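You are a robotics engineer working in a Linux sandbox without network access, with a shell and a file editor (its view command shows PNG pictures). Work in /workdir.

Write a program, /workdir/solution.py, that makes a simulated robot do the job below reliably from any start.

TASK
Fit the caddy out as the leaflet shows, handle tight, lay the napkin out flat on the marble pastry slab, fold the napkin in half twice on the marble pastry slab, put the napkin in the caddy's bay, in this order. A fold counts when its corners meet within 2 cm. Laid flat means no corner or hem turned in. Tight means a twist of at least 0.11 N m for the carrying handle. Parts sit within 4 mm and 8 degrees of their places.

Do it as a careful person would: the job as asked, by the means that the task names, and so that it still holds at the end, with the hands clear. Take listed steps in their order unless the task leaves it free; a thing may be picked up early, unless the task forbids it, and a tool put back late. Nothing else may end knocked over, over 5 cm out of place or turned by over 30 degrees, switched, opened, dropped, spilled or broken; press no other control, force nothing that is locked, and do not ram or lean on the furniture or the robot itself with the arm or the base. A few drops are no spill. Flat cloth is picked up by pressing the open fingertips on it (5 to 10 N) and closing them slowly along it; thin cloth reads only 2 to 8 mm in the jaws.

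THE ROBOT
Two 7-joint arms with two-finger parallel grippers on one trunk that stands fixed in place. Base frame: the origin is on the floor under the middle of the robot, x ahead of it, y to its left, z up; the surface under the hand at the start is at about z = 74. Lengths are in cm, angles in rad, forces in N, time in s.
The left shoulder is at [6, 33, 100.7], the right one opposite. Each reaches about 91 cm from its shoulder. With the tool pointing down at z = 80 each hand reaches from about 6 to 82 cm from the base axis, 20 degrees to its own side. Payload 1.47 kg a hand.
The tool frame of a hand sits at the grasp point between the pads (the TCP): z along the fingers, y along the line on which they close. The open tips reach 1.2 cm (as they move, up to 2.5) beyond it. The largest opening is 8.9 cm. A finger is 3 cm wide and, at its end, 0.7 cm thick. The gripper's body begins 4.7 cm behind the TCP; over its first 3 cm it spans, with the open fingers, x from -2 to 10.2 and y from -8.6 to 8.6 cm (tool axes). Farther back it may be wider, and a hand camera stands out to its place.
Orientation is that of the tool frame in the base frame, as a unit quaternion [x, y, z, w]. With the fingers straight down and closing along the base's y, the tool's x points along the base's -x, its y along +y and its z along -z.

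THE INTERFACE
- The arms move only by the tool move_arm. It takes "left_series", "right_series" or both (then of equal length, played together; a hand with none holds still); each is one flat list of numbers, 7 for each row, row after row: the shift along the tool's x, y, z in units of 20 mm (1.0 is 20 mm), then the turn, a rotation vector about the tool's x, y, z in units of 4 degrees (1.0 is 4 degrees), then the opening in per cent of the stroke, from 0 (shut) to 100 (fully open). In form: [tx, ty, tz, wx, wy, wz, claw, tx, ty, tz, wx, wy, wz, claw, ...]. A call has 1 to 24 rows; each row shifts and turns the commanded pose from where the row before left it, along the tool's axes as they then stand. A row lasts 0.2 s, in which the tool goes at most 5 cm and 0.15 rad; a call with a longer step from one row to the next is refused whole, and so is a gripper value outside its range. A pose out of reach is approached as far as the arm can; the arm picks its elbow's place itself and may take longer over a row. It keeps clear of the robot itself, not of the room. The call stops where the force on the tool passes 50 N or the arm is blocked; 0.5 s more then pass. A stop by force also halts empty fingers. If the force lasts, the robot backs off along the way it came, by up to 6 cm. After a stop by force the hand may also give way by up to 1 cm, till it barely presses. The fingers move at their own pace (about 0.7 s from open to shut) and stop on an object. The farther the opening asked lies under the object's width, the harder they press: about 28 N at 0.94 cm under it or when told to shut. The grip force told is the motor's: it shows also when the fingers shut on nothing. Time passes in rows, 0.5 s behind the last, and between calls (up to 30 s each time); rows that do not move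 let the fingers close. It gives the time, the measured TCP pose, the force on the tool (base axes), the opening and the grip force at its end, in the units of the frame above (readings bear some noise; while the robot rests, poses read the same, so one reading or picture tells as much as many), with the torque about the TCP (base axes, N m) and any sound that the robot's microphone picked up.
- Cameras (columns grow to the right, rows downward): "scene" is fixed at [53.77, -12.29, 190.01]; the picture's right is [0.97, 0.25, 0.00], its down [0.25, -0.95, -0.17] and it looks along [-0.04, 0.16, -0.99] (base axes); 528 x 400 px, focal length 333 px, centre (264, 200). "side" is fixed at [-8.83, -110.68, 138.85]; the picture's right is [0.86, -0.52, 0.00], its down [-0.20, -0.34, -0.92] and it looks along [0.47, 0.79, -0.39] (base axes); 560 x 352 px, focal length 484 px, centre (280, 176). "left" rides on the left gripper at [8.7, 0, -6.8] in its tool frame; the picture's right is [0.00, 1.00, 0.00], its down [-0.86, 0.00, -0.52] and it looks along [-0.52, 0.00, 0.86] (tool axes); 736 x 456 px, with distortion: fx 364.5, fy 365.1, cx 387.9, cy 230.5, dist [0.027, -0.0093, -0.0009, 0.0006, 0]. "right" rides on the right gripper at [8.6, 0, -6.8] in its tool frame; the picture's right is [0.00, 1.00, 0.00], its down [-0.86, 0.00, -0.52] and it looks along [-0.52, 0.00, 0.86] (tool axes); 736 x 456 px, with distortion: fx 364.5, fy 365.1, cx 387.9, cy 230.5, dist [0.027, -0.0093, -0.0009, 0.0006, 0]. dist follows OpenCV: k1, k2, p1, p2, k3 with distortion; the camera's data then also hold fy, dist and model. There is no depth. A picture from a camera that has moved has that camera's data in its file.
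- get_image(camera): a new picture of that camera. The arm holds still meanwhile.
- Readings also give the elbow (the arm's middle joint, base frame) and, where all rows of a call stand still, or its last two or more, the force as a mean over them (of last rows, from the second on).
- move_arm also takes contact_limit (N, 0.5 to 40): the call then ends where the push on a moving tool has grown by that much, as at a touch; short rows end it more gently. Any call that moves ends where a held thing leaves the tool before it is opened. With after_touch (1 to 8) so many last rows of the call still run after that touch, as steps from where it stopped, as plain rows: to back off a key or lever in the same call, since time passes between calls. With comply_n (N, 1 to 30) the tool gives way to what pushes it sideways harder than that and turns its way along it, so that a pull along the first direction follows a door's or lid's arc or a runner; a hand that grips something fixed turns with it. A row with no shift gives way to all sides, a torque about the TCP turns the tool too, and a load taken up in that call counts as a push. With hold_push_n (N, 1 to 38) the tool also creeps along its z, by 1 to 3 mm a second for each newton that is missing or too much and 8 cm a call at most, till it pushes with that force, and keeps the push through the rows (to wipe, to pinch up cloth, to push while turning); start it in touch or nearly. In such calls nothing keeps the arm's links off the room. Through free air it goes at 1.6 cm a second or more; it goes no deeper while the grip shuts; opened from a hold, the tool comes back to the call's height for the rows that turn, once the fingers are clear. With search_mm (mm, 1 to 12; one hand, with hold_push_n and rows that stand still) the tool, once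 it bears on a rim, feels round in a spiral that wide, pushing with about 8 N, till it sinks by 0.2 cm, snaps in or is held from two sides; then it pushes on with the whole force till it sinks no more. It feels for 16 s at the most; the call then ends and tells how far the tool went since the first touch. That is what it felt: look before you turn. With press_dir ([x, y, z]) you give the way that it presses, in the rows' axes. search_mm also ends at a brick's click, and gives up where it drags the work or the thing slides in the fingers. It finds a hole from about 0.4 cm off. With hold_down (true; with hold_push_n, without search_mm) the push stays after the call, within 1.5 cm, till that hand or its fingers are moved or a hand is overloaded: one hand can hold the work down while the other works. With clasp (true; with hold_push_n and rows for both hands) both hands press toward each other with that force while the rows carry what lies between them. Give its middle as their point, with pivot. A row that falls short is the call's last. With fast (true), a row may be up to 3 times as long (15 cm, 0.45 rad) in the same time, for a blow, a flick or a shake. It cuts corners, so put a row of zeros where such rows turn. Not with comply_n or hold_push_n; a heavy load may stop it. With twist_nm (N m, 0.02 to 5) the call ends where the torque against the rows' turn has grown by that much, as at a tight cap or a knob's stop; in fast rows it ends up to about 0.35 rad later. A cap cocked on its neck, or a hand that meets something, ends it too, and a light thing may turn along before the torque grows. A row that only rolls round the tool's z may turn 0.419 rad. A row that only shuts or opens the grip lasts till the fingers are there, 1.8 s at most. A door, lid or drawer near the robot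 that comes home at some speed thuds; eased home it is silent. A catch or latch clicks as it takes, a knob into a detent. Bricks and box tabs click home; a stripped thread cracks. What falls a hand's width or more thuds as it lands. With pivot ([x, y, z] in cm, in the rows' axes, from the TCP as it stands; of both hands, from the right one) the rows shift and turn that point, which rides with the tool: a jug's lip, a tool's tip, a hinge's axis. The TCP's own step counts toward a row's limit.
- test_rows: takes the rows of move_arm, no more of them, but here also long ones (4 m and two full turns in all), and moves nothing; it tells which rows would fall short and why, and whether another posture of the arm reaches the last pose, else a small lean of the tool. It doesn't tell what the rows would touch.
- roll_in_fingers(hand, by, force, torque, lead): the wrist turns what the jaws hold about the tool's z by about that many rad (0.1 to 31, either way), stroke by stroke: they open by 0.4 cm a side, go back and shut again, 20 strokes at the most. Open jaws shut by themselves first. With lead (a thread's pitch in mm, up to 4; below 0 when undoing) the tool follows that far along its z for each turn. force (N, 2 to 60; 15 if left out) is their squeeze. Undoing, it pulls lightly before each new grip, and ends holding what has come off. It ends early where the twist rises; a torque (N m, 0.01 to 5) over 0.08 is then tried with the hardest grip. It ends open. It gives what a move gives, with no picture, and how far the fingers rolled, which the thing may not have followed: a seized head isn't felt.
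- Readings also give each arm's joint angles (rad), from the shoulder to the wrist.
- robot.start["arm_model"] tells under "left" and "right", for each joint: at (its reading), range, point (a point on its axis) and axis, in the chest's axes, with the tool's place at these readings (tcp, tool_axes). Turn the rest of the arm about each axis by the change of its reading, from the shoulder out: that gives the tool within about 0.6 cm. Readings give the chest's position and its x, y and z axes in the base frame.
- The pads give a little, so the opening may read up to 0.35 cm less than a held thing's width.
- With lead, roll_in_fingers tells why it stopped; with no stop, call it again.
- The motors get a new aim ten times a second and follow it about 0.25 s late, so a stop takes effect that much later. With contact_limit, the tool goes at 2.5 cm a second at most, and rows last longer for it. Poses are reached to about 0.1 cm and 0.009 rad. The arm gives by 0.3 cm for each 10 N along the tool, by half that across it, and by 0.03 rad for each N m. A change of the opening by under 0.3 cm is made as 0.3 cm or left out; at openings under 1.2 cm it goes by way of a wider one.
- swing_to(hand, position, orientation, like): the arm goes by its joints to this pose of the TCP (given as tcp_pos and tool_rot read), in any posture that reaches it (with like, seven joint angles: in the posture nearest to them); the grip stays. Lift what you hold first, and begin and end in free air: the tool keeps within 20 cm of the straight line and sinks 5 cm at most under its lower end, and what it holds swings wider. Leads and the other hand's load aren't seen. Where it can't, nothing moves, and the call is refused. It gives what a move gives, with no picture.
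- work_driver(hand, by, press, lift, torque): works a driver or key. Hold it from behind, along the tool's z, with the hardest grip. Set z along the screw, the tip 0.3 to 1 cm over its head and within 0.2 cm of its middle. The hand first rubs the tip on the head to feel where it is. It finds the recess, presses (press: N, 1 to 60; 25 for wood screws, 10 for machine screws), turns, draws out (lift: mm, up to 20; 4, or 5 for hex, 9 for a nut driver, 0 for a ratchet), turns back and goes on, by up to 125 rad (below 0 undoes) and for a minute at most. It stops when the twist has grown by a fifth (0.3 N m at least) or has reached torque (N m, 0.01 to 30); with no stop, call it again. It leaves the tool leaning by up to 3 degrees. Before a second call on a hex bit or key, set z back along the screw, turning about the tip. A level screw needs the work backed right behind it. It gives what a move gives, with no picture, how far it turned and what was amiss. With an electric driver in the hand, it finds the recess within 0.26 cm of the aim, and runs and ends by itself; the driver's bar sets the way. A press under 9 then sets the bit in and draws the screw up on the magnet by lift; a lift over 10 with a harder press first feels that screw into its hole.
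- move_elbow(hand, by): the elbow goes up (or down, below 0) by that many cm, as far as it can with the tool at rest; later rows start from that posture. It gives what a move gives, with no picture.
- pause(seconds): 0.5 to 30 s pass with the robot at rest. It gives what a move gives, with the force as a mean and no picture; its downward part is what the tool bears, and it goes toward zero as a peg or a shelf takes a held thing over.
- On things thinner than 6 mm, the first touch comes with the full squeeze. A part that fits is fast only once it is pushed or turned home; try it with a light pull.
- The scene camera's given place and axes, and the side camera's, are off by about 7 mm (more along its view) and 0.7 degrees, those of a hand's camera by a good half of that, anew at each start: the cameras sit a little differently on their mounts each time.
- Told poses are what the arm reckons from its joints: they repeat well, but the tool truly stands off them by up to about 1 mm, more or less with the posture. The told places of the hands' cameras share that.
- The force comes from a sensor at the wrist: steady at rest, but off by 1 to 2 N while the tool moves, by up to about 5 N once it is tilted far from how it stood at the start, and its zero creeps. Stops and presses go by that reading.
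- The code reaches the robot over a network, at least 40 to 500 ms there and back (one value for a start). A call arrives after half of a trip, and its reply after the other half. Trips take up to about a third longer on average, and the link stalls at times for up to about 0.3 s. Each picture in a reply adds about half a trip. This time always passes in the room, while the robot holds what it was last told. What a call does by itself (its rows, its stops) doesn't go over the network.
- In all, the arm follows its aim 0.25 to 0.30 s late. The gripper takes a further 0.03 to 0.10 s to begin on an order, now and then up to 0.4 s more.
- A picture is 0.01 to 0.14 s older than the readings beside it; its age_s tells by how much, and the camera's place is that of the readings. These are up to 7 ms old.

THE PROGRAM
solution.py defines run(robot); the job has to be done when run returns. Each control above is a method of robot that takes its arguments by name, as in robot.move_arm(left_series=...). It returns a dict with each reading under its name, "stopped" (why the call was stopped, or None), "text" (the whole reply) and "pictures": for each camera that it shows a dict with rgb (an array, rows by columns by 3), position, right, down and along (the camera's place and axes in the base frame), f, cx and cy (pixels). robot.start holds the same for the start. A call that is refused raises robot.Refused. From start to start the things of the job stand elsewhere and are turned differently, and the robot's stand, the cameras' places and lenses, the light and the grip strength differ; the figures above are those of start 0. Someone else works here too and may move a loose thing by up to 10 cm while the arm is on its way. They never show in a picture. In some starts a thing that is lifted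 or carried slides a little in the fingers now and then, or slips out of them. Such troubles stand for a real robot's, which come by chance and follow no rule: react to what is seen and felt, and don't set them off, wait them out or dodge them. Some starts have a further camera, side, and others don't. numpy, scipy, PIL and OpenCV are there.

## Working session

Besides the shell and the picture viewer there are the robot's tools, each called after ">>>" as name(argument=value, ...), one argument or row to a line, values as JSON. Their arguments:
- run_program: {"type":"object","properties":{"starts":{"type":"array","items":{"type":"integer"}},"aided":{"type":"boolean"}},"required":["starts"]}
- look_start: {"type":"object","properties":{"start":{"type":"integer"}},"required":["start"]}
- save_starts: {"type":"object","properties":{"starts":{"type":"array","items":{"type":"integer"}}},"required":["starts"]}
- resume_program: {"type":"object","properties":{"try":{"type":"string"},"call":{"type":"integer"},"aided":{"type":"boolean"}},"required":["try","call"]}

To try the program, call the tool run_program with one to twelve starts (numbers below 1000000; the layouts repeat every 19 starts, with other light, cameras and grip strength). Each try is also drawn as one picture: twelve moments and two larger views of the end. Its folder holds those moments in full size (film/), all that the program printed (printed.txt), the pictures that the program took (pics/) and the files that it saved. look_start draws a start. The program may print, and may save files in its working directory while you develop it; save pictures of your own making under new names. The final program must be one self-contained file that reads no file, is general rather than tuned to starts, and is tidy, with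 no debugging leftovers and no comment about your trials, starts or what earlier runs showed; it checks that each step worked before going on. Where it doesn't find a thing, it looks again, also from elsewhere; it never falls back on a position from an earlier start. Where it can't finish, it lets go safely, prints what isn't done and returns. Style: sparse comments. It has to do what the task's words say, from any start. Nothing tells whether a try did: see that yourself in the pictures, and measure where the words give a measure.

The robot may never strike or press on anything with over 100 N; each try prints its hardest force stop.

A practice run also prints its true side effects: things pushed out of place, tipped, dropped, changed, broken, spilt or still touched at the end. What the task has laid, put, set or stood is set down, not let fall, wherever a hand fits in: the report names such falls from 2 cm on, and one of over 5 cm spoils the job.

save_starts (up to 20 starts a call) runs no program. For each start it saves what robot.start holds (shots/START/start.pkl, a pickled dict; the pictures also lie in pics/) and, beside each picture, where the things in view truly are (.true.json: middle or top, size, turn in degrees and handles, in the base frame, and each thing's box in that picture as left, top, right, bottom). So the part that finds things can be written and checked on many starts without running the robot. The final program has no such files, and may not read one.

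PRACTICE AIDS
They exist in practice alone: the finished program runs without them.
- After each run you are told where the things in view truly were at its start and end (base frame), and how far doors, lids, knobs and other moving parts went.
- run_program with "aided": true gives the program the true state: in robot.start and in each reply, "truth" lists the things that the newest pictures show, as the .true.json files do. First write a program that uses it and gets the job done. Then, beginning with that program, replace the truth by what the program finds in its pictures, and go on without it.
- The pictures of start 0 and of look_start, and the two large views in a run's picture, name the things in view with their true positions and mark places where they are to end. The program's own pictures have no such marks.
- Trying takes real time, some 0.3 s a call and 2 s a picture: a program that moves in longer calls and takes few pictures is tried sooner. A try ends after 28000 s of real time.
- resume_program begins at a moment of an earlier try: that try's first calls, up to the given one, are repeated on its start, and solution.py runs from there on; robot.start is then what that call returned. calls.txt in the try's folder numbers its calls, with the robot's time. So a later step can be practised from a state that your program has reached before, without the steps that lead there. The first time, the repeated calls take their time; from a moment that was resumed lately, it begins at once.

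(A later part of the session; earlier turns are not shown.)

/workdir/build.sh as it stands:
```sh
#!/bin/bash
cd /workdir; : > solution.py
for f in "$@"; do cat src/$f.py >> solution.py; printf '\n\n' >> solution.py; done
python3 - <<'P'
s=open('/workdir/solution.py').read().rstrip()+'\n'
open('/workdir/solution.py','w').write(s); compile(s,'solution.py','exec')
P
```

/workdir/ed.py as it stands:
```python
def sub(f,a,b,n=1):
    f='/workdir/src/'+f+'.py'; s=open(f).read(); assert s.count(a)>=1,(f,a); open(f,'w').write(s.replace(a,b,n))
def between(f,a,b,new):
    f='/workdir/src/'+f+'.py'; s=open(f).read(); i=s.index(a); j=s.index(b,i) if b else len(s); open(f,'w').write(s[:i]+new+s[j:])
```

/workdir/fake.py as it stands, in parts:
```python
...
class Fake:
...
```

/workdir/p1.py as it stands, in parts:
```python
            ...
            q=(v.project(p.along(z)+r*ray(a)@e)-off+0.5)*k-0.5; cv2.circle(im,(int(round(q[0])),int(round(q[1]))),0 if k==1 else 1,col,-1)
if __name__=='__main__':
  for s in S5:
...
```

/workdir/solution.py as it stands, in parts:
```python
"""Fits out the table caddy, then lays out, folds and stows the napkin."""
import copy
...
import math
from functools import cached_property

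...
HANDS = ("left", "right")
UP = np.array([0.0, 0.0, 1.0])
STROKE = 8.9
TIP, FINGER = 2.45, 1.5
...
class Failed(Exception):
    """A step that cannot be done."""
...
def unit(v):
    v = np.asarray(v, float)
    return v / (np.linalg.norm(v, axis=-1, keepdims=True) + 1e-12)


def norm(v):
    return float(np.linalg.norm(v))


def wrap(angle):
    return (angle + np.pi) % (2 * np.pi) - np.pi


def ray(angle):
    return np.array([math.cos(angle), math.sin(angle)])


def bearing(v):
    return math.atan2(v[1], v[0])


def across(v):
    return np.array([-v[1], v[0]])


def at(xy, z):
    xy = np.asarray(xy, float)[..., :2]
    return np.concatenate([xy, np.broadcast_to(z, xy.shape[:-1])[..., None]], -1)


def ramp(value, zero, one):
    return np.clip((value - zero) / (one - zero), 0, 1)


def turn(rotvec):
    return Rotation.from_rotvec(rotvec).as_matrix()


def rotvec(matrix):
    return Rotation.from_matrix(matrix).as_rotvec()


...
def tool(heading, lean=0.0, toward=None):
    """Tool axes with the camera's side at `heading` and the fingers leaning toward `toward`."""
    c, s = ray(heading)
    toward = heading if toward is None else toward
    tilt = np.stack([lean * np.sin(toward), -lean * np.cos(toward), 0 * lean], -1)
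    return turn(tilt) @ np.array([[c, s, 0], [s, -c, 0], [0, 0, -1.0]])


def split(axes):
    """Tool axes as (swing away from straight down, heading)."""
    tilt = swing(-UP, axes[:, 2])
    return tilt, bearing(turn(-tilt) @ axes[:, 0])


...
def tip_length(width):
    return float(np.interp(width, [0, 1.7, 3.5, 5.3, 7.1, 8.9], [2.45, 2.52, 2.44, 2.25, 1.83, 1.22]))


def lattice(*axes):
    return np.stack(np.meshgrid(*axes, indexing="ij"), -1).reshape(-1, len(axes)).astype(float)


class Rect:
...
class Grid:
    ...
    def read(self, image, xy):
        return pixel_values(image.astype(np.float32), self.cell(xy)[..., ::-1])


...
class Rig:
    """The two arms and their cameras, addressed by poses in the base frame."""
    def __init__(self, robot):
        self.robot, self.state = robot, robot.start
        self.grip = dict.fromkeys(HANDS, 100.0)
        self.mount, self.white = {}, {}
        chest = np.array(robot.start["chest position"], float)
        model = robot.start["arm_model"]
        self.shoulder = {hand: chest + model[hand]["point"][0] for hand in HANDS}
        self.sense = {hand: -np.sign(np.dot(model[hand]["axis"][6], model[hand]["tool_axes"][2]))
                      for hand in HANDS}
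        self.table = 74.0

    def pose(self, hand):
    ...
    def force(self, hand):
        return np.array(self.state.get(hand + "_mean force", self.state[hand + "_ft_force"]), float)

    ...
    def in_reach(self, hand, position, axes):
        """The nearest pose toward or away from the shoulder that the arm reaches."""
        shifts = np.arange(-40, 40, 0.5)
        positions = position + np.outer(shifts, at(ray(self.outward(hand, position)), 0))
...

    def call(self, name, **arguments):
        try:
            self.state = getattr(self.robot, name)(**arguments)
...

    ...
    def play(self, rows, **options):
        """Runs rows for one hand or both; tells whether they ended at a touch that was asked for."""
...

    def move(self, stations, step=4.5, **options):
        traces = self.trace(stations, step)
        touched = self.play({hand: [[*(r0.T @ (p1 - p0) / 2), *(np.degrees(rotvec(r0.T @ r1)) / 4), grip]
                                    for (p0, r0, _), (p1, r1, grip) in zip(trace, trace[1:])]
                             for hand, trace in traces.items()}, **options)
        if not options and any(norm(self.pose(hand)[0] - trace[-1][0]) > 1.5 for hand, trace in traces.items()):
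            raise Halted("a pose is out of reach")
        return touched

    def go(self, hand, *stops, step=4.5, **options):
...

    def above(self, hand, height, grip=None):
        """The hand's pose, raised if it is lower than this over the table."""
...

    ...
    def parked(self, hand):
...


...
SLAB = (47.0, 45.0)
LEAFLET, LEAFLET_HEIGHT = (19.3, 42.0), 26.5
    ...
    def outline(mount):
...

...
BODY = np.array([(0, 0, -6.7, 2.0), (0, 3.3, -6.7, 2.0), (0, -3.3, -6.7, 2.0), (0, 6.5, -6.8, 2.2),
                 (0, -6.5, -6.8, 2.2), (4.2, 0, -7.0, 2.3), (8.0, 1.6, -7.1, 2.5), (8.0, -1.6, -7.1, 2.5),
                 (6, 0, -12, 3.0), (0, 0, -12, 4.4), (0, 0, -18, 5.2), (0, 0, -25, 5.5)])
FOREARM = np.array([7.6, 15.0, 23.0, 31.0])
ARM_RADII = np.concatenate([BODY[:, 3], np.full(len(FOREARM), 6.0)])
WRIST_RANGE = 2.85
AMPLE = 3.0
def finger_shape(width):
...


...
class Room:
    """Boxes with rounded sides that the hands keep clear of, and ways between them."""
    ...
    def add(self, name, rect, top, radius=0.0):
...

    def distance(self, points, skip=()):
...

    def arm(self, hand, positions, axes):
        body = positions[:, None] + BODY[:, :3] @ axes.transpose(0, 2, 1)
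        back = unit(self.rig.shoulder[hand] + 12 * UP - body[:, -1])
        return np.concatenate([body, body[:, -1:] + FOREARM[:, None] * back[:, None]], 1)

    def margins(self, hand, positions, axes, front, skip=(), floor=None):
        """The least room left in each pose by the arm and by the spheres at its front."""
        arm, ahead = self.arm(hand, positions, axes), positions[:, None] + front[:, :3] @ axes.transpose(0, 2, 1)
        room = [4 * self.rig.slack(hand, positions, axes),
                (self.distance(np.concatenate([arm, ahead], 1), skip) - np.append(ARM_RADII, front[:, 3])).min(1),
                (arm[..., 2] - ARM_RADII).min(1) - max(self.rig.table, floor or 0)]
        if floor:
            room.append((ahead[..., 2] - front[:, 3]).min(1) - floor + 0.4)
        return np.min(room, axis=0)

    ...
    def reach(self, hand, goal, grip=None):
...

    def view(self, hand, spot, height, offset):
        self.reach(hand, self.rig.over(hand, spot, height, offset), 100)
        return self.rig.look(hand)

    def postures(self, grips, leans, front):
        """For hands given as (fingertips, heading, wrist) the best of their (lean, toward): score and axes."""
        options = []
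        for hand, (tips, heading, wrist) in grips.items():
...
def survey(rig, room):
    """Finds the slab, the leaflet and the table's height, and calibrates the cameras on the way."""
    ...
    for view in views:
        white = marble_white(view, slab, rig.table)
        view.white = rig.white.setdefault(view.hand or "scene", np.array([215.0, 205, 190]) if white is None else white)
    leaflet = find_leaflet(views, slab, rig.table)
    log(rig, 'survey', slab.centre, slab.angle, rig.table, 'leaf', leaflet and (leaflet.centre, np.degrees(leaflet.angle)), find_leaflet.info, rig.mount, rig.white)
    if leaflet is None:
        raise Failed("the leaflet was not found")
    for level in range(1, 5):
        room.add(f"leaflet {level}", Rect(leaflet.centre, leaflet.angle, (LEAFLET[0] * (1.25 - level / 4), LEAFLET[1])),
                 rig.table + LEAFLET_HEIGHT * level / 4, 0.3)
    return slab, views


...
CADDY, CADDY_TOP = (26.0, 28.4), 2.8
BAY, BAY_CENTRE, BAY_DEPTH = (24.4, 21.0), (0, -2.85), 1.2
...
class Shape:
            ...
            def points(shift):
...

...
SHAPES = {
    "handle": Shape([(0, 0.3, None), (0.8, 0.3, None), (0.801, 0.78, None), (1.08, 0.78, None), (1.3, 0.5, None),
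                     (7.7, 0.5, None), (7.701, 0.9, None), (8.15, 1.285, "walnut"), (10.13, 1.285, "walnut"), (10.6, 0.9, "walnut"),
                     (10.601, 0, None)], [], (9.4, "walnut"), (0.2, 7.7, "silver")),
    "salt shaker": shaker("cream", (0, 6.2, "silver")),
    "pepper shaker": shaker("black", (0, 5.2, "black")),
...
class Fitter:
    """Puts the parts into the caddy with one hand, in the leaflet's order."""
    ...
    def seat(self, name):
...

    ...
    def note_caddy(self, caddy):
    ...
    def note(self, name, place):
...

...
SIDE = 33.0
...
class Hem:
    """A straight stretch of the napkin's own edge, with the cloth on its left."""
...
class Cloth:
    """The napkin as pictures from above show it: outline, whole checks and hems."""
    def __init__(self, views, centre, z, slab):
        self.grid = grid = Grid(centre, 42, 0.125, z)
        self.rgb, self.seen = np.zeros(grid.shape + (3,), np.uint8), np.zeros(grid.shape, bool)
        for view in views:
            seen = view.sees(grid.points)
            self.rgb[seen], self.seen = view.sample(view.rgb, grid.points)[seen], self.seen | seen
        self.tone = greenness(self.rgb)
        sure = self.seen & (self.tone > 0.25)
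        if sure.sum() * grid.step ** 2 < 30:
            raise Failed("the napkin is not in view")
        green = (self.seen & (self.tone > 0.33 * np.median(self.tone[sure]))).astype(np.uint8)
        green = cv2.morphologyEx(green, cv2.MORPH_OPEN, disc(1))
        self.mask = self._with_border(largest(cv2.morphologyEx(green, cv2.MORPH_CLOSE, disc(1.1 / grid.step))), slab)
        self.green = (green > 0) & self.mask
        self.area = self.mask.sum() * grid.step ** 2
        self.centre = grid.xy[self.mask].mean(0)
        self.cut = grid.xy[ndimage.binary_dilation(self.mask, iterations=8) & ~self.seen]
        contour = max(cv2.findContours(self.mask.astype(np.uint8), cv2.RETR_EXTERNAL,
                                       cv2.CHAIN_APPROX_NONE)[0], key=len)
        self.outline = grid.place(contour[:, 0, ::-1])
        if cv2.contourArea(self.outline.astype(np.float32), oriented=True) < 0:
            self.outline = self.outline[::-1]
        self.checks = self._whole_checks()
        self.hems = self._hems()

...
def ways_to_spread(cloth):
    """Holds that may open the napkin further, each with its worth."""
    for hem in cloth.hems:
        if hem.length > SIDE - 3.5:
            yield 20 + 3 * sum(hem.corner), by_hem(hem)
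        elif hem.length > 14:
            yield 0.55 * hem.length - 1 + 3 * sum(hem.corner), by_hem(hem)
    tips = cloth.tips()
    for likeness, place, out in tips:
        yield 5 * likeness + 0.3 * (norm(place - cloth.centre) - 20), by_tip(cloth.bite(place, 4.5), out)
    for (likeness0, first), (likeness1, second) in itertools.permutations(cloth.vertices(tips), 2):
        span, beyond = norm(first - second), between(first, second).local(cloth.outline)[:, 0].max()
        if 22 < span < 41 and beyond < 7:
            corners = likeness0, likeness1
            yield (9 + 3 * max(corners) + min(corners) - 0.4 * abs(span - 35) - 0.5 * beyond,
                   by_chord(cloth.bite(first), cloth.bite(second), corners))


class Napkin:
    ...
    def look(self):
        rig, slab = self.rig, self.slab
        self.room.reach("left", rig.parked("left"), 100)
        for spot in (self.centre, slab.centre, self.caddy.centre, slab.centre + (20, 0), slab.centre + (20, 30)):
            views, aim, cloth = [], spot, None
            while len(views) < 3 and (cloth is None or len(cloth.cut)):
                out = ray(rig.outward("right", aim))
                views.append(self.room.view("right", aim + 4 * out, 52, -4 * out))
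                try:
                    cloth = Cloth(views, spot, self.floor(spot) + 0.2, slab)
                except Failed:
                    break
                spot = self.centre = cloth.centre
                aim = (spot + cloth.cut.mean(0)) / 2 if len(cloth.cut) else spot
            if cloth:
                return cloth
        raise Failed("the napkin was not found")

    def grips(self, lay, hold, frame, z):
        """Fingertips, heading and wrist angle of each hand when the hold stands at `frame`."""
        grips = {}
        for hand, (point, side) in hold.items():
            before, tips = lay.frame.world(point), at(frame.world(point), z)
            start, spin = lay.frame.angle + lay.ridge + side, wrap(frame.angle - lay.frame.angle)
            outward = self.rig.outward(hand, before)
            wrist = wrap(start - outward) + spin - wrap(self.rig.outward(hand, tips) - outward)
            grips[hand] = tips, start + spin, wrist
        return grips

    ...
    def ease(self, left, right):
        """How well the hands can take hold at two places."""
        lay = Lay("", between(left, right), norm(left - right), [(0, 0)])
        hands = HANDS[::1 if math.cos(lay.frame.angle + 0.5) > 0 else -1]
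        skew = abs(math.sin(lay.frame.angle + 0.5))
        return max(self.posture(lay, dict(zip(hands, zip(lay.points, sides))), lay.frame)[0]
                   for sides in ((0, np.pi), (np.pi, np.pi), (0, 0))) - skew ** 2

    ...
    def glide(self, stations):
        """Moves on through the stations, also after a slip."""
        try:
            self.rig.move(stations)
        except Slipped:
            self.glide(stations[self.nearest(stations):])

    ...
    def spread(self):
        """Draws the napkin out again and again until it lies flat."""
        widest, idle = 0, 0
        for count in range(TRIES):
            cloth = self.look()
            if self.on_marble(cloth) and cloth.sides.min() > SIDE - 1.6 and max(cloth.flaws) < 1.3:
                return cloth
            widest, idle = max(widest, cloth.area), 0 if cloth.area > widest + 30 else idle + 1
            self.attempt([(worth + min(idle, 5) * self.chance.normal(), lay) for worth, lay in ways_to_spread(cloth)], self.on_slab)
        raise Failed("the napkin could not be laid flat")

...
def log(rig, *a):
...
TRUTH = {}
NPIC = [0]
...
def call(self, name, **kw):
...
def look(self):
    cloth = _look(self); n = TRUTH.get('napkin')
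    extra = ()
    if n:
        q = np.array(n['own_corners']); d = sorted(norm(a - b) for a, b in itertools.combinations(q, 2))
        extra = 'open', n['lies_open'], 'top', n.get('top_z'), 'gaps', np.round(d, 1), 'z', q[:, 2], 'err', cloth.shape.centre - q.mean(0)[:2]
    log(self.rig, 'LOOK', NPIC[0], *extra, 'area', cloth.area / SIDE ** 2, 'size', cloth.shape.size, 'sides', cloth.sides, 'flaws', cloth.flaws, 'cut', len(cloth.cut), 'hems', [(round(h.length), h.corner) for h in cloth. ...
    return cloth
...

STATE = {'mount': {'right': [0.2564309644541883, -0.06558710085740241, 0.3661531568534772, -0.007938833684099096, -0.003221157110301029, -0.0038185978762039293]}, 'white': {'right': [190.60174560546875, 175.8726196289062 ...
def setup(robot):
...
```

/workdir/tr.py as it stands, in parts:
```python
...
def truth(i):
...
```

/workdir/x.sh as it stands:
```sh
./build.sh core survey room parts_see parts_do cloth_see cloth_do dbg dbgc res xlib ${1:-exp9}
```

```bash
cd /workdir && cp src/cloth_do.py src/old_cloth_do.py && cat > src/cloth_do.py <<'E'
# ---------------------------------------------------------------- handling the napkin

PINCH, LOOSE = 45.0, 25.0
INSET, HEM_DEPTH, FRONT = 2.2, 0.4, 2.0
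RIDGE_LEANS = np.linspace(-0.36, 0.36, 7)
CRUMPLED, FLAT, HALVED, QUARTERED, STOWED = range(5)


class Hold:
    """A way to take the napkin by an edge, with one hand or with two that stand `span` apart.

    Its frame lies between the shut fingertips, with x outward over the edge. The cloth is then drawn along x
    (sense 1) or against it (sense -1, which turns it over). With a tilt the outer finger scoops the edge up.
    """

    def __init__(self, kind, edge, out, depth, span=0.0, sense=1, tilt=0.0, opening=PINCH, layers=1):
        self.kind, self.frame = kind, Rect(edge - depth * out, bearing(out))
        self.points = np.array([(0, span / 2), (0, -span / 2)] if span else [(0, 0)], float)
        self.depth, self.sense, self.tilt, self.opening = depth, sense, tilt, opening
        self.thinnest = 0.06 if layers == 1 else 0.28

    def spreading(self, outline, needs):
        """Notes the outline that the lay should give, and the pairs of places that the next step will need."""
        self.outline = np.multiply(outline, (self.sense, 1.0))
        self.needs = [np.multiply(pairs, (self.sense, 1.0)) for pairs in needs]
        self.hang = abs(self.outline[:, 0]).max()
        return self


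def sheet(aside=0.0):
    return Rect((FRONT - SIDE / 2, aside), 0, (SIDE, SIDE)).corners()


def by_tip(place, out, depth, sense):
    end = FRONT - SIDE * math.sqrt(2)
    return Hold("tip", place, out, depth, sense=sense).spreading(
        [(FRONT, 0), (end + 15, 12), (end, 0), (end + 15, -12)],
        [[[(end + 3, 0), (end + 13, 10 * side)] for side in (-1, 1)]])


def by_hem(hem, depth, sense):
    whole, span = hem.length > SIDE - 3.5, min(hem.length, SIDE) - 2 * INSET
    hold = Hold("hem" if whole else "part", hem.ends.mean(0), -hem.inward, depth, span, sense)
    if whole:
        a, b, c, d = Rect((FRONT - SIDE / 2, 0), 0, [SIDE - 2 * INSET] * 2).corners()
        return hold.spreading(sheet(), [[(a, b), (c, d)], [(b, c), (d, a)]])
    side = 1 if hem.corner[1] > hem.corner[0] else -1
    near = side * (span / 2 + INSET)
    return hold.spreading(sheet(near - side * SIDE / 2), [[[(FRONT - INSET, near), (FRONT - SIDE + INSET, near)]]])


def edges_of(shape):
    corners = shape.corners()
    return [Hem(start, end) for start, end in zip(corners, np.roll(corners, -1, 0))]


def ways_to_spread(cloth, depth):
    """Holds that may open the napkin further, each with its worth."""
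    hems = [(20 + 5 * sum(hem.corner) if hem.length > SIDE - 3.5 else 0.55 * hem.length - 1 + 3 * sum(hem.corner), hem)
            for hem in cloth.hems if hem.length > 13]
    if cloth.area > 0.85 * SIDE ** 2:
        for hem in edges_of(cloth.shape):
            gaps = np.linalg.norm(cloth.outline[:, None] - np.linspace(*hem.ends, 7), axis=-1).min(0)
            hems.append((31 - 3 * (gaps[0] + gaps[-1]) - 2 * gaps[1:-1].max(), hem))
    for sense in (1, -1):
        for worth, hem in hems:
            yield worth, by_hem(hem, HEM_DEPTH + depth / 3, sense)
        for likeness, place, out in cloth.tips():
            yield 5 * likeness + 0.3 * (norm(place - cloth.centre) - 20), by_tip(place, out, 2.0 + depth, sense)


class Napkin:
    """Lays the napkin out, folds it twice and stows it; a look after each move tells how far it has come.

    A path is a list of (frame of the hold, height of the fingertips, key); the hands' leans are chosen at whole keys.
    """

    def __init__(self, rig, room, slab, caddy):
        self.rig, self.room, self.slab, self.caddy = rig, room, slab, caddy
        self.table = Rect(slab.centre + (4, 4), slab.angle, slab.size + 8)
        self.bay = Rect(caddy.world(BAY_CENTRE), caddy.angle, BAY)
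        self.centre, self.spine = slab.centre + (10, 0), None
        self.stage, self.idle, self.widest = CRUMPLED, 0, 0.0
        self.chance = np.random.default_rng(0)

    def floor(self, xy):
        return self.rig.table + (CADDY_TOP - BAY_DEPTH) * (self.caddy.margin(xy) > 0)

    def look(self):
        rig, slab = self.rig, self.slab
        height = 52 if self.stage < HALVED else 40
        for spot in (self.centre, slab.centre, self.bay.centre, slab.centre + (20, 0), slab.centre + (20, 30)):
            hand, other = HANDS[::1 if spot[1] > 8 else -1]
            self.room.park(other)
            views, aim, cloth = [], spot, None
            while len(views) < 3 and (cloth is None or len(cloth.cut)):
                out = ray(rig.outward(hand, aim))
                views.append(self.room.view(hand, aim + 4 * out, height, -4 * out))
                try:
                    cloth = Cloth(views, spot, self.floor(spot) + (0.2, 0.5, 0.8, 0.8)[self.stage], slab)
                except Failed:
                    break
                spot = self.centre = cloth.centre
                aim = (spot + cloth.cut.mean(0)) / 2 if len(cloth.cut) else spot
            if hand == "left":
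                self.room.park(hand)
            if cloth:
                return cloth
        raise Failed("the napkin was not found")

    # -------- planning

    def grips(self, hold, hands, frame, z):
        """Fingertips, heading and wrist angle of each hand when the hold stands at `frame`."""
        grips = {}
        for hand, (point, side) in hands.items():
            before, tips = hold.frame.world(point), at(frame.world(point), z)
            start, spin = hold.frame.angle + side, wrap(frame.angle - hold.frame.angle)
            outward = self.rig.outward(hand, before)
            wrist = wrap(start - outward) + spin - wrap(self.rig.outward(hand, tips) - outward)
            grips[hand] = tips, start + spin, wrist
        return grips

    def posture(self, hold, hands, frame, z):
        """The room left and the hands' axes. On the table the fingers lean only along the edge."""
        taking = frame is hold.frame

        def leans(hand, tips, heading):
            ways = np.outer(RIDGE_LEANS, ray(heading)) - taking * hold.tilt * ray(frame.angle)
            if not taking:
                most = 0.25 + 0.1 * min(z - self.floor(frame.centre), 10)
                ways = np.concatenate([ways, np.outer(np.linspace(0.1, most, 6), ray(self.rig.outward(hand, tips)))])
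            return np.stack([np.linalg.norm(ways, axis=1), np.arctan2(ways[:, 1], ways[:, 0])], 1)

        front = finger_shape(hold.opening / 100 * STROKE * (1 + bool(hold.tilt)) if taking else 1.5)
        return self.room.postures(self.grips(hold, hands, frame, z), leans, front)

    def shares(self, hold):
        """The ways to share out a hold among the hands as (room left, hands), best first."""
        ways = [dict(zip(hands, zip(hold.points, sides))) for hands in itertools.permutations(HANDS, len(hold.points))
                for sides in itertools.product((np.pi / 2, -np.pi / 2), repeat=len(hands))]
        ways = [(self.posture(hold, hands, hold.frame, self.floor(hold.frame.centre))[0], hands) for hands in ways]
        return sorted(ways, key=lambda way: -way[0])

    def ease(self, first, second):
        """How well the hands can take hold at two places."""
        return self.shares(Hold("", (first + second) / 2, across(unit(first - second)), 0, norm(first - second)))[0][0]

    def lays(self, hold):
        """Paths that hang the napkin up and draw it out on the slab, each with its merit."""
        area, least = (self.slab, 1.3) if hold.kind == "hem" else (self.table, 0.0)
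        middle, back = hold.outline.mean(0), np.array([-hold.sense, 0])
        rim = np.concatenate(np.linspace(hold.outline, np.roll(hold.outline, 1, 0), 4, False))
        passed = np.concatenate([rim, rim + 2.5 * back])
        places = self.slab.centre + lattice(*[np.arange(-14.5, 14.6, 1.0)] * 2)
        for angle in self.slab.angle + np.radians(np.arange(0, 360, 90 if hold.kind == "hem" else 15)):
            turned, spin = Rect((0, 0), angle), abs(wrap(angle - hold.frame.angle))
            if spin > 1.9:
                continue
            centres = places - turned.world(middle)
            swept = at(centres[:, None] + turned.world(passed), self.rig.table)
            room = np.min([area.margin(centres[:, None] + turned.world(hold.outline)).min(1) - least,
                           self.table.margin(centres[:, None] + turned.world(hold.points + (hold.hang + 5) * back)).min(1) - 2,
                           self.room.distance(swept).min(1) - 0.1, -self.caddy.margin(swept).max(1) - 1.5], 0)
            merit = (np.sqrt(np.clip(room, 0, 3.5)) - 0.2 * spin
                     - 0.1 * np.linalg.norm(places - self.rig.shoulder["left"][:2], axis=1))
            merit[room < 0] = -np.inf
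            for _ in range(4):
                best = np.argmax(merit)
                if merit[best] > -np.inf:
                    goal = Rect(centres[best], angle)
                    ease = max(min(self.ease(*goal.world(pair)) for pair in pairs) for pairs in hold.needs)
                    yield 6 + merit[best] + max(ease, -5), self.drawn_out(hold, goal)
                merit[np.linalg.norm(places - places[best], axis=1) < 3] = -np.inf

    def drawn_out(self, hold, goal):
        run, top, source = hold.hang + 5, hold.hang + 2, self.floor(hold.frame.centre)
        over = source > self.rig.table
        spin = wrap(goal.angle - hold.frame.angle)
        shift = goal.world((-hold.sense * run, 0)) - hold.frame.centre
        path = [(Rect(hold.frame.centre + ramp(t, 0.4 * over, 1) * shift, hold.frame.angle + ramp(t, 0.33, 1) * spin),
                 source + (self.rig.table + top + 4 * over - source) * ramp(t, 0, 0.6 - 0.2 * over), t)
                for t in np.linspace(0, 1, 11)[1:]]
        slope = np.array([(0, 3.2), (3, 4.2), (hold.hang - 4, hold.hang - 3), (run, top)]).T
        return path + [(Rect(goal.world((-hold.sense * left, 0)), goal.angle), self.rig.table + np.interp(left, *slope),
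                        2 - left / run) for left in np.linspace(run, 0, math.ceil(run / 3) + 1)[1:]]

    def arc(self, hold, run):
        """The path that carries an edge over and lays it on the opposite one."""
        path = []
        for t in np.linspace(0, 1, 13)[1:]:
            height = 12.5 * (0.7 * (1 - abs(2 * t - 1)) + 0.3 * abs(math.sin(np.pi * t)) ** 0.7)
            height = height if t <= 0.5 else 2.5 + 0.8 * height
            path.append((Rect(hold.frame.world((-t * run, 0)), hold.frame.angle), self.rig.table + height, 2 * t))
        return path

    def into_bay(self, hold):
        """Paths that let the hanging packet trail over the caddy's side wall and down into the bay."""
        source, floor = self.floor(hold.frame.centre), self.floor(self.bay.centre)
        lift = [(Rect(hold.frame.world((-back, 0)), hold.frame.angle), source + height, key)
                for back, height, key in ((2, 7, 1), (7, 14, 1.4), (12, 17, 1.7))]
        for angle, cruise in itertools.product(self.bay.angle + np.array([0, np.pi]), (23, 33)):
            start, spin = lift[-1][0].centre, wrap(angle - hold.frame.angle)
            end = self.bay.centre - 16 * ray(angle)
            flight = [(Rect(start + t * (end - start), hold.frame.angle + t * spin), self.rig.table + cruise, 2 + t)
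                      for t in np.linspace(0, 1, 9)]
            lowest = np.array([at(frame.world([(0, -8), (0, 0), (0, 8)]), z - 16) for frame, z, _ in flight])
            descent = [(Rect(self.bay.centre + ahead * ray(angle), angle), floor + height, key) for ahead, height, key in
                       ((-16, 18, 4), (-13, 16.2, 4.3), (-8, 14.5, 4.6), (-3, 12, 5), (2, 8, 5.5), (6.5, 2.5, 6))]
            if self.room.distance(lowest).min() > 2.0:
                yield -0.1 * (cruise - 23) - 0.3 * abs(spin), lift + flight + descent

    def route(self, hold, hands, path, least):
        """The room left on a path, and the hands' poses along it from the pinch on."""
        path = [(hold.frame, self.floor(hold.frame.centre), 0)] + path
        postures = []
        for frame, z, _ in [point for point in path if abs(point[2] - round(point[2])) < 1e-6][::-1]:
            postures.insert(0, self.posture(hold, hands, frame, z))
            if postures[0][0] <= least:
                return least, None
        stations, score = [{} for _ in path], min(posture[0] for posture in postures)
        for hand in hands:
            swings = np.array([split(posture[1][hand])[0] for posture in postures])
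            for station, (frame, z, key) in zip(stations, path):
                tips, heading, _ = self.grips(hold, hands, frame, z)[hand]
                axes = turn([np.interp(key, range(len(swings)), column) for column in swings.T]) @ tool(heading)
                station[hand] = tips - TIP * axes[:, 2], axes
            positions, axes = (np.array(column) for column in zip(*[station[hand] for station in stations]))
            score = min(score, self.room.margins(hand, positions, axes, finger_shape(0)).min() + 0.5)
        return score, stations

    def leaving(self, station, way, ahead, up, grip):
        return {hand: (*self.rig.in_reach(hand, position + at(ahead * way, up), axes), grip)
                for hand, (position, axes, *_) in station.items()}

    def doable(self, stations, way):
        rig = self.rig
        order = sorted(HANDS[::-1], key=lambda hand: hand in stations[0])
        before = [{hand: rig.in_reach(hand, stations[0][hand][0] + 9 * UP, stations[0][hand][1])
                   if hand in stations[0] else rig.parked(hand)} for hand in order]
        after = [self.leaving(stations[-1], way, 3, 4, None), {"left": rig.parked("left")}]
        return rig.possible(before + stations + after)

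    def choose(self, options, paths, test=True):
        """The best of the (worth, hold) options that can be done, as (merit, hold, path, stations)."""
        best = (-np.inf,)
        for worth, hold in sorted(options, key=lambda option: -option[0]):
            shares = self.shares(hold) if worth + 3 * AMPLE + 2 > best[0] else [(0, None)]
            for merit, path in sorted(paths(hold) if shares[0][0] > 0 else [], key=lambda option: -option[0]):
                for bound, hands in shares:
                    least = max((best[0] + 0.1 - worth - merit) / 2, 0)
                    score, stations = self.route(hold, hands, path, least) if bound > least else (least, None)
                    if score > least and (not test or self.doable(stations, hold.sense * ray(path[-1][0].angle))):
                        best = worth + merit + 2 * score, hold, path, stations
        return best

    # -------- moving

    def hover(self, station, opening):
        for hand in sorted(HANDS[::-1], key=lambda hand: hand in station):
            if hand in station:
                self.room.reach(hand, (station[hand][0] + 3 * UP, station[hand][1]), opening)
            else:
                self.room.park(hand)

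    def pinch(self, hold, station):
        """Presses the open fingertips on the cloth and closes them slowly."""
        rig = self.rig
        self.hover(station, hold.opening)
        rig.move([{hand: (position + 0.4 * UP, axes) for hand, (position, axes) in station.items()}],
                 step=1.0, contact_limit=4)
        for grips in ([hold.opening] * 4, [*np.linspace(hold.opening, 0, 7), 0, 0]):
            with suppress(Slipped):
                rig.play({hand: [[0] * 6 + [grip] for grip in grips] for hand in station}, hold_push_n=7)

    def scoop(self, hold, station):
        """Pins the cloth with the inner finger while the outer one sweeps the edge up against it."""
        rig, floor = self.rig, self.floor(hold.frame.centre)

        def pose(hand, grip, height):
            position, axes = station[hand]
            width = max(grip / 100 * STROKE, 0.3)
            out = axes[:, 1] * np.sign(axes[:2, 1] @ ray(hold.frame.angle))
            heel = tip_length(width) * axes[2, 2] + (width / 2 + 0.7) * out[2] - FINGER * abs(axes[2, 0])
            return at(position + (TIP - tip_length(width)) * axes[:, 2] + width / 2 * out, floor + height - heel), axes

        self.hover({hand: pose(hand, hold.opening, 0) for hand in station}, hold.opening)
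        sink, forces = 0.27 if hold.tilt < 0.3 else 0.1, []
        for height in (0.4, -sink):
            rig.move([{hand: pose(hand, hold.opening, height) for hand in station} | {"rows": 2}])
            rig.call("pause", seconds=0.5)
            forces.append({hand: rig.force(hand)[2] for hand in station})
        grips, rows = [*np.linspace(hold.opening, 0, 11)[1:], 0, 0], {}
        for hand, (_, axes) in station.items():
            height = np.clip(0.03 * (forces[1][hand] - forces[0][hand]) - sink, -0.21, 0.21) - sink
            positions = [pose(hand, hold.opening, -sink)[0]] + [pose(hand, grip, height)[0] for grip in grips]
            rows[hand] = [[*(shift @ axes / 2), 0, 0, 0, grip] for shift, grip in zip(np.diff(positions, axis=0), grips)]
        with suppress(Slipped):
            rig.play(rows)
        log(rig, 'scoop', [forces[1][h] - forces[0][h] for h in station], [rig.force(h)[2] - forces[0][h] for h in station])

    def holding(self, hold, hands):
        log(self.rig, 'widths', [self.rig.width(h) for h in hands])
        return all(self.rig.width(hand) > hold.thinnest for hand in hands)

    def glide(self, stations, step):
        """Moves on through the stations, also after a slip."""
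        try:
            self.rig.move(stations, step)
        except Slipped:
            gaps = [sum(norm(pose[0] - self.rig.pose(hand)[0]) for hand, pose in station.items()) for station in stations]
            self.glide(stations[int(np.argmin(gaps)):], step)

    def let_go(self, way):
        """Opens the fingers a little above the surface and draws them off, so that the edge falls flat."""
        rig = self.rig
        station = {hand: rig.pose(hand) for hand in HANDS if rig.grip[hand] < 5}
        station = {hand: (at(position, max(position[2], self.floor(position) + TIP + 2)), axes)
                   for hand, (position, axes) in station.items()}
        if station:
            self.glide([station, {hand: (None, None, LOOSE) for hand in station} | {"rows": 3}][:1], 2)
            with suppress(Slipped):
                rig.move([{hand: (None, None, LOOSE) for hand in station} | {"rows": 3}])
            rig.move([self.leaving(station, way, 3, 4, LOOSE)], step=2)

    def put_down(self):
        """Lowers what is still held until the fingers bear, and lets go."""
        rig = self.rig
        for hand in HANDS:
            position = rig.pose(hand)[0]
            if rig.grip[hand] < 5 and rig.width(hand) > 0.06:
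                with suppress(Halted):
                    rig.go(hand, (at(position, self.floor(position) + TIP + 3),), step=0.5, contact_limit=4)
        self.let_go(np.zeros(2))

    def carry(self, hold, path, stations):
        (self.scoop if hold.tilt else self.pinch)(hold, stations[0])
        hands, way, step = list(stations[0]), ray(hold.frame.angle), 3.0 if hold.tilt else 4.5
        trial = 3 + (hold.kind == "stow")
        if self.holding(hold, hands):
            self.glide(stations[1:trial], step)
            if self.holding(hold, hands):
                hung = next(i for i, (_, _, key) in enumerate(path, 2) if key > (3.99 if hold.kind == "stow" else 0.99))
                self.glide(stations[trial:hung], step)
                if hold.sense > 0 or not hold.tilt:
                    self.rig.call("pause", seconds=1.0)
                self.glide(stations[hung:], 2.0 if hold.kind == "stow" else step)
                self.holding(hold, hands)
                way = hold.sense * ray(path[-1][0].angle)
                self.centre = path[-1][0].centre - {"fold": 6, "stow": 6, "tip": 20}.get(hold.kind, 14) * way
                self.spine = way if hold.kind == "stow" else -way
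            else:
                self.glide([{hand: (position + 2.5 * UP, axes) for hand, (position, axes) in station.items()}
                            for station in stations[trial - 2::-1]], step)
        self.let_go(way)

    def attempt(self, options, paths):
        """Does the best of the options; tells whether there was one."""
        t = time.process_time()
        plan = self.choose(options, paths)[1:]
        log_plan(self, plan, options, t)
        if plan:
            try:
                self.carry(*plan)
            except Halted as halt:
                log(self.rig, 'HALT', halt)
                self.put_down()
        return bool(plan)

    # -------- the steps

    def spread(self, cloth):
        packet = cloth.area < 0.6 * SIDE ** 2 and max(cloth.flaws) < 2.5
        stuck = packet or self.idle % 4 == 3 and cloth.area < 0.85 * SIDE ** 2
        options = [(worth + min(self.idle, 4) * self.chance.normal(), hold)
                   for worth, hold in ways_to_spread(cloth, self.idle % 3 * 0.8) if not stuck or hold.kind == "tip"]
        if not self.attempt(options, self.lays):
            outs = [ray(angle) for angle in np.arange(0, 2 * np.pi, 0.7)]
            self.attempt([(0, by_tip(cloth.outline[np.argmax(cloth.outline @ out)], out, 3.0, 1)) for out in outs], self.lays)

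    def fold(self, cloth):
        options = []
        for edge in edges_of(cloth.shape):
            hold = Hold("fold", edge.ends.mean(0), -edge.inward, 2.4, edge.length - 5.4, -1, 0.03, 35)
            options.append((2 * edge.inward @ -ray(self.slab.angle), hold))
        return self.attempt(options, lambda hold: [(0, self.arc(hold, self.length(cloth, hold) - 4.7))])

    @staticmethod
    def length(cloth, hold):
        return cloth.shape.size[np.argmax(abs(cloth.shape.axes @ ray(hold.frame.angle)))]

    def fold_again(self, cloth):
        options = []
        for edge in sorted(edges_of(cloth.shape), key=lambda edge: edge.length)[:2]:
            prospect = self.choose([(0, self.by_spine(cloth.shape.centre, -edge.inward))], self.into_bay, False)[0]
            place = edge.ends.mean(0) + 0.8 * (0, 1, -1)[self.idle % 3] * edge.way
            options.append((max(prospect, -10), Hold("fold", place, -edge.inward, 3.3, 0, -1, 0.03, layers=2)))
        return self.attempt(options, lambda hold: [(0, self.arc(hold, self.length(cloth, hold) - 7.6))])

    @staticmethod
    def by_spine(middle, out):
        return Hold("stow", middle, out, 1.6, tilt=0.55, opening=38, layers=2)

    def stow(self, cloth):
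        edge = min(edges_of(cloth.shape), key=lambda edge: edge.inward @ self.spine)
        return self.attempt([(0, self.by_spine(edge.ends.mean(0), -edge.inward))], self.into_bay)

    def shows(self, stage, cloth):
        """Whether the napkin lies as it should at a stage."""
        place, margin = (self.bay, -0.3) if stage == STOWED else (self.slab, 0.3)
        if len(cloth.cut) or place.margin(cloth.outline).min() < margin:
            return False
        if stage == FLAT:
            return cloth.sides.min() > SIDE - 1.6 and max(cloth.flaws) < 1.3
        size = (SIDE / 2, SIDE if stage == HALVED else SIDE / 2)
        return abs(np.sort(cloth.shape.size) - size).max() < 1.2 and max(cloth.flaws) < 1.5

    def do(self):
        for _ in range(MOVES):
            cloth = self.look()
            stage = next((stage for stage in (self.stage + 1, self.stage, FLAT) if stage and self.shows(stage, cloth)), CRUMPLED)
            gained = stage != self.stage or cloth.area > self.widest + 30
            self.widest = cloth.area if stage != self.stage else max(self.widest, cloth.area)
            self.stage, self.idle = stage, 0 if gained else self.idle + 1
            log(self.rig, 'STAGE', stage, self.idle)
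            if stage == STOWED:
                return
            step = (None, self.fold, self.fold_again, self.stow)[stage]
            if not (step and self.idle < 4 and step(cloth)):
                self.stage = CRUMPLED
                self.spread(cloth)
        raise Failed("the napkin is not " + ("laid flat", "folded", "folded a second time", "in the bay")[self.stage])


MOVES = 16
E
python - <<'E'
from ed import *
sub('core','from functools import cached_property','from contextlib import suppress\nfrom functools import cached_property')
sub('core','''    def move(self, stations, step=4.5, **options):
        traces = self.trace(stations, step)
        touched = self.play({hand: [[*(r0.T @ (p1 - p0) / 2), *(np.degrees(rotvec(r0.T @ r1)) / 4), grip]
                                    for (p0, r0, _), (p1, r1, grip) in zip(trace, trace[1:])]
                             for hand, trace in traces.items()}, **options)
''','''    @staticmethod
    def rows(trace):
        return [[*(r0.T @ (p1 - p0) / 2), *(np.degrees(rotvec(r0.T @ r1)) / 4), grip]
                for (p0, r0, _), (p1, r1, grip) in zip(trace, trace[1:])]

    def possible(self, stations):
        """Asks the robot whether its arms could follow the stations."""
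        series = {}
        for hand, trace in self.trace(stations).items():
            picks = np.unique(np.linspace(0, len(trace) - 1, 25).round().astype(int))
            series[hand + "_series"] = np.ravel(self.rows([trace[i] for i in picks])).tolist()
        try:
            return "fall short" not in self.robot.test_rows(**series)["text"]
        except self.robot.Refused:
            return True

    def move(self, stations, step=4.5, **options):
        traces = self.trace(stations, step)
        touched = self.play({hand: self.rows(trace) for hand, trace in traces.items()}, **options)
''')
sub('room','''FOREARM = np.array([7.6, 15.0, 23.0, 31.0])
ARM_RADII = np.concatenate([BODY[:, 3], np.full(len(FOREARM), 6.0)])''','''FOREARM, UPPER_ARM, LINKS = 35.1, 29.8, np.linspace(0, 1, 5)
ARM_RADII = np.concatenate([BODY[:, 3], np.full(len(LINKS), 6.0)])''')
between('room','''        back = unit(self.rig.shoulder[hand] + 12 * UP''','''    def margins''','''        back = self.rig.shoulder[hand] - body[:, -1]
        wrist = body[:, -1] + 7.6 * unit(back - axes[..., 2] * (back * axes[..., 2]).sum(1, keepdims=True))
        span = np.linalg.norm(self.rig.shoulder[hand] - wrist, axis=1, keepdims=True)
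        way, along = (self.rig.shoulder[hand] - wrist) / span, (span ** 2 + FOREARM ** 2 - UPPER_ARM ** 2) / (2 * span)
        forearm = along * way + np.sqrt(np.maximum(FOREARM ** 2 - along ** 2, 0)) * unit(UP - way * way[:, 2:])
        return np.concatenate([body, wrist[:, None] + LINKS[:, None] * forearm[:, None]], 1)

''')
sub('room','''    def view(self, hand, spot, height, offset):''','''    def park(self, hand):
        """Takes a hand out of the way, after the other one if that blocks it."""
        rig, other = self.rig, HANDS[hand == "left"]
        if norm(rig.pose(hand)[0] - rig.parked(hand)[0]) < 1:
            return
        for mover in (hand, other, hand):
            with suppress(Halted):
                self.reach(mover, rig.parked(mover), 100)
                if mover == hand:
                    return
        self.unwind(hand)

    def unwind(self, hand):
        """Parks a hand by the arm's joints, in the posture that the arm began with."""
        rig, (position, axes) = self.rig, self.rig.parked(hand)
        with suppress(Halted):
            rig.go(hand, rig.above(hand, 34))
        rig.call("swing_to", hand=hand, position=position.tolist(), like=rig.home[hand],
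                 orientation=Rotation.from_matrix(axes).as_quat().tolist())

    def view(self, hand, spot, height, offset):''')
sub('room','''        self.reach(hand, self.rig.over(hand, spot, height, offset), 100)
        return''','''        try:
            self.reach(hand, self.rig.over(hand, spot, height, offset), 100)
        except Halted:
            self.park(hand)
            self.reach(hand, self.rig.over(hand, spot, height, offset), 100)
        return''')
sub('core','''        self.table = 74.0
''','''        self.home = {hand: [*model[hand]["at"][:6], 0.0] for hand in HANDS}
        self.table = 74.0
''')
sub('cloth_do','''            self.glide([station, {hand: (None, None, LOOSE) for hand in station} | {"rows": 3}][:1], 2)
''','''            self.glide([station], 2)
''')
E
cat > src/dbgc.py <<'E'
_look = Napkin.look
def look(self):
    TRUTH.pop('napkin', None)
    cloth = _look(self); n = TRUTH.get('napkin')
    extra = ()
    if n:
        q = np.array(n['own_corners']); d = sorted(norm(a - b) for a, b in itertools.combinations(q, 2))
        extra = 'open', n['lies_open'], 'top', n.get('top_z'), 'gaps', np.round(d, 1), 'z', q[:, 2]
    log(self.rig, 'LOOK', NPIC[0], *extra, 'area', cloth.area / SIDE ** 2, 'size', cloth.shape.size, 'side', cloth.sides.min(), 'flaws', cloth.flaws, 'cut', len(cloth.cut), 'hems', [(round(h.length), sum(h.corner)) for h in cloth.hems])
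    return cloth
Napkin.look = look
def log_plan(self, plan, options, t):
    if not plan: return log(self.rig, 'NO PLAN', [(round(w), h.kind) for w, h in options])
    hold, path, st = plan
    log(self.rig, 'LAY', hold.kind, hold.frame.centre, round(np.degrees(hold.frame.angle)), 2 * hold.points[0, 1], 'sense', hold.sense, list(st[0]), 'to', path[-1][0].centre - self.slab.centre, round(np.degrees(wrap(path[-1][0].angle + np.pi * (hold.sense < 0)))),
        'lean', [norm(split(r)[0]) for _, r in st[0].values()], [norm(split(r)[0]) for _, r in st[-1].values()], 'best', max((round(w), h.kind) for w, h in options), 'cpu', time.process_time() - t, 'tests', TESTS[:]); TESTS.clear()
TESTS = []
_possible = Rig.possible
def possible(self, stations):
    ok = _possible(self, stations); TESTS.append(ok and 1 or LAST[0]); return ok
Rig.possible = possible
LAST = ['']
def spy(robot):
    inner = robot.test_rows
    def test_rows(**k):
        try: r = inner(**k)
        except robot.Refused as e:
            print('test refused', e, file=LOG, flush=True); raise
        LAST[0] = r['text'].replace(' hand would fall short:', '').replace('the arm would meet', '')[:50]; return r
    robot.test_rows = test_rows
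E
cat > src/exp7.py <<'E'
def setup(robot):
    rig = Rig(robot); room = Room(rig)
    for o in robot.start.get('truth', []): TRUTH[o['name']] = o
    slab, views = survey(rig, room)
    fitter = Fitter(rig, room, slab, views)
    for name, shape in SHAPES.items():
        fitter.seated.add(name); fitter.note(name, fitter.seat(name))
        o = TRUTH.get({'handle': 'carrying handle', 'lid': 'mustard pot lid'}.get(name, name))
        if o: room.add('loose ' + name, Rect(o['centre'], 0), o['centre'][2] + shape.height / 2, shape.radius)
    return rig, room, slab, fitter

def run(robot):
    try:
        try: spy(robot)
        except Exception: pass
        rig, room, slab, fitter = setup(robot)
        Napkin(rig, room, slab, fitter.caddy).do()
    except Exception:
        print(traceback.format_exc(), file=LOG, flush=True)
E
echo './build.sh core survey room parts_see parts_do cloth_see cloth_do dbg dbgc exp7' > c.sh; chmod +x c.sh; ./c.sh
cat > t6.py <<'E'
"""dry run of flat -> fold -> fold -> stow for layouts"""
import sys,os,time; from tr import *; from fake import Fake
src=open('solution.py').read(); os.chdir('/tmp'); ns={}; exec(compile(src,'solution.py','exec'),ns); globals().update(ns); os.chdir('/workdir')
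Fake.test_rows=lambda s,**k: dict(text='ok')
def world(i):
    T=truth(i); rob=Fake(start(i)); rob.thick=0.4; rig=Rig(rob); room=Room(rig); ns['LOG']=open(os.devnull,'w'); slab=Rect(T['marble pastry slab']['top'],0,SLAB); c=T['table caddy']
    L=T.get('caddy leaflet',dict(centre=np.array(c['centre'][:2])+(30,8),yaw=-90))
    for level in range(1,5): room.add(f"leaflet {level}", Rect(L['centre'], np.radians(L['yaw']+90), (LEAFLET[0] * (1.25 - level / 4), LEAFLET[1])), 74+ LEAFLET_HEIGHT * level / 4, 0.3)
    rig.move([{h:rig.parked(h) for h in HANDS}])
    f=Fitter.__new__(Fitter); f.rig,f.room,f.slab,f.hand,f.places,f.seated,f.top=rig,room,slab,'left',{},set(SHAPES),76.8; f.note_caddy(Rect(c['centre'],np.radians(c['yaw']),CADDY))
    return Napkin(rig,room,slab,f.caddy)
class C:
    def __init__(s,r): s.shape=r
if __name__=='__main__':
  for i in map(int,sys.argv[1:]):
    nap=world(i); slab=nap.slab; out=[]; t0=time.time(); P=[]
    def lp(self,plan,options,t):
        P.append(plan)
        if not plan: out.append('NONE'); return
        hold,path,st=plan
        m=min(nap.room.margins(h,np.array([s[h][0] for s in st]),np.array([s[h][1] for s in st]),finger_shape(0)).min() for h in st[0])
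        out.append('%s %s %d>%d m%.1f l%.2f/%.2f/%.2f %.0fs'%(hold.kind,''.join(h[0] for h in st[0]),np.degrees(wrap(hold.frame.angle)),np.degrees(wrap(path[-1][0].angle+np.pi*(hold.sense<0))),m,*[max(norm(split(s[h][1])[0]) for h in s for s in [s]) for s in (st[0],st[len(st)//2],st[-1])] if 0 else [max(norm(split(r)[0]) for _,r in s.values()) for s in (st[0],st[-6],st[-1])],time.process_time()-t))
    ns['log_plan']=lp
    nap.attempt([(0,by_hem(h,0.4,s)) for h in edges_of(Rect(slab.centre+(-3,3),0.1,(33,33))) for s in (1,-1)],nap.lays)
    if P[-1]:
        hold,path,_=P[-1]; g=path[-1][0]; sh=Rect(g.world(hold.outline.mean(0)),g.angle,(33,33)); out.append(str((sh.centre-slab.centre).round(1)))
        if nap.fold(C(sh)):
            a=P[-1][0].frame.angle; sh=Rect(sh.centre-8.25*ray(a),a,(16.5,33))
            if nap.fold_again(C(sh)):
                a=P[-1][0].frame.angle; sh=Rect(sh.centre-8.25*ray(a),a,(16.5,16.5))
                nap.stow(C(sh))
    print(i,'caddy',round(np.degrees(nap.caddy.angle)),' | '.join(out),flush=True)
E
(python t6.py 0 1 2 3 4 5 6 7 8 9 & python t6.py 10 11 12 13 14 15 16 17 18; wait) 2>&1 | sort -n
```

```text
                                                                                                                                                                                                                                                                                              ^^
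                                                                                                                                                                                                                                                                                              ^^
    out.append('%s %s %d>%d m%.1f l%.2f/%.2f/%.2f %.0fs'%(hold.kind,''.join(h[0] for h in st[0]),np.degrees(wrap(hold.frame.angle)),np.degrees(wrap(path[-1][0].angle+np.pi*(hold.sense<0))),m,*[max(norm(split(s[h][1])[0]) for h in s for s in [s]) for s in (st[0],st[len(st)//2],st[-1])] if 0 else [max(norm(split(r)[0]) for _,r in s.values()) for s in (st[0],st[-6],st[-1])],time.process_time()-t))
    out.append('%s %s %d>%d m%.1f l%.2f/%.2f/%.2f %.0fs'%(hold.kind,''.join(h[0] for h in st[0]),np.degrees(wrap(hold.frame.angle)),np.degrees(wrap(path[-1][0].angle+np.pi*(hold.sense<0))),m,*[max(norm(split(s[h][1])[0]) for h in s for s in [s]) for s in (st[0],st[len(st)//2],st[-1])] if 0 else [max(norm(split(r)[0]) for _,r in s.values()) for s in (st[0],st[-6],st[-1])],time.process_time()-t))
  File "/workdir/t6.py", line 22
  File "/workdir/t6.py", line 22
SyntaxError: invalid syntax
SyntaxError: invalid syntax
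```

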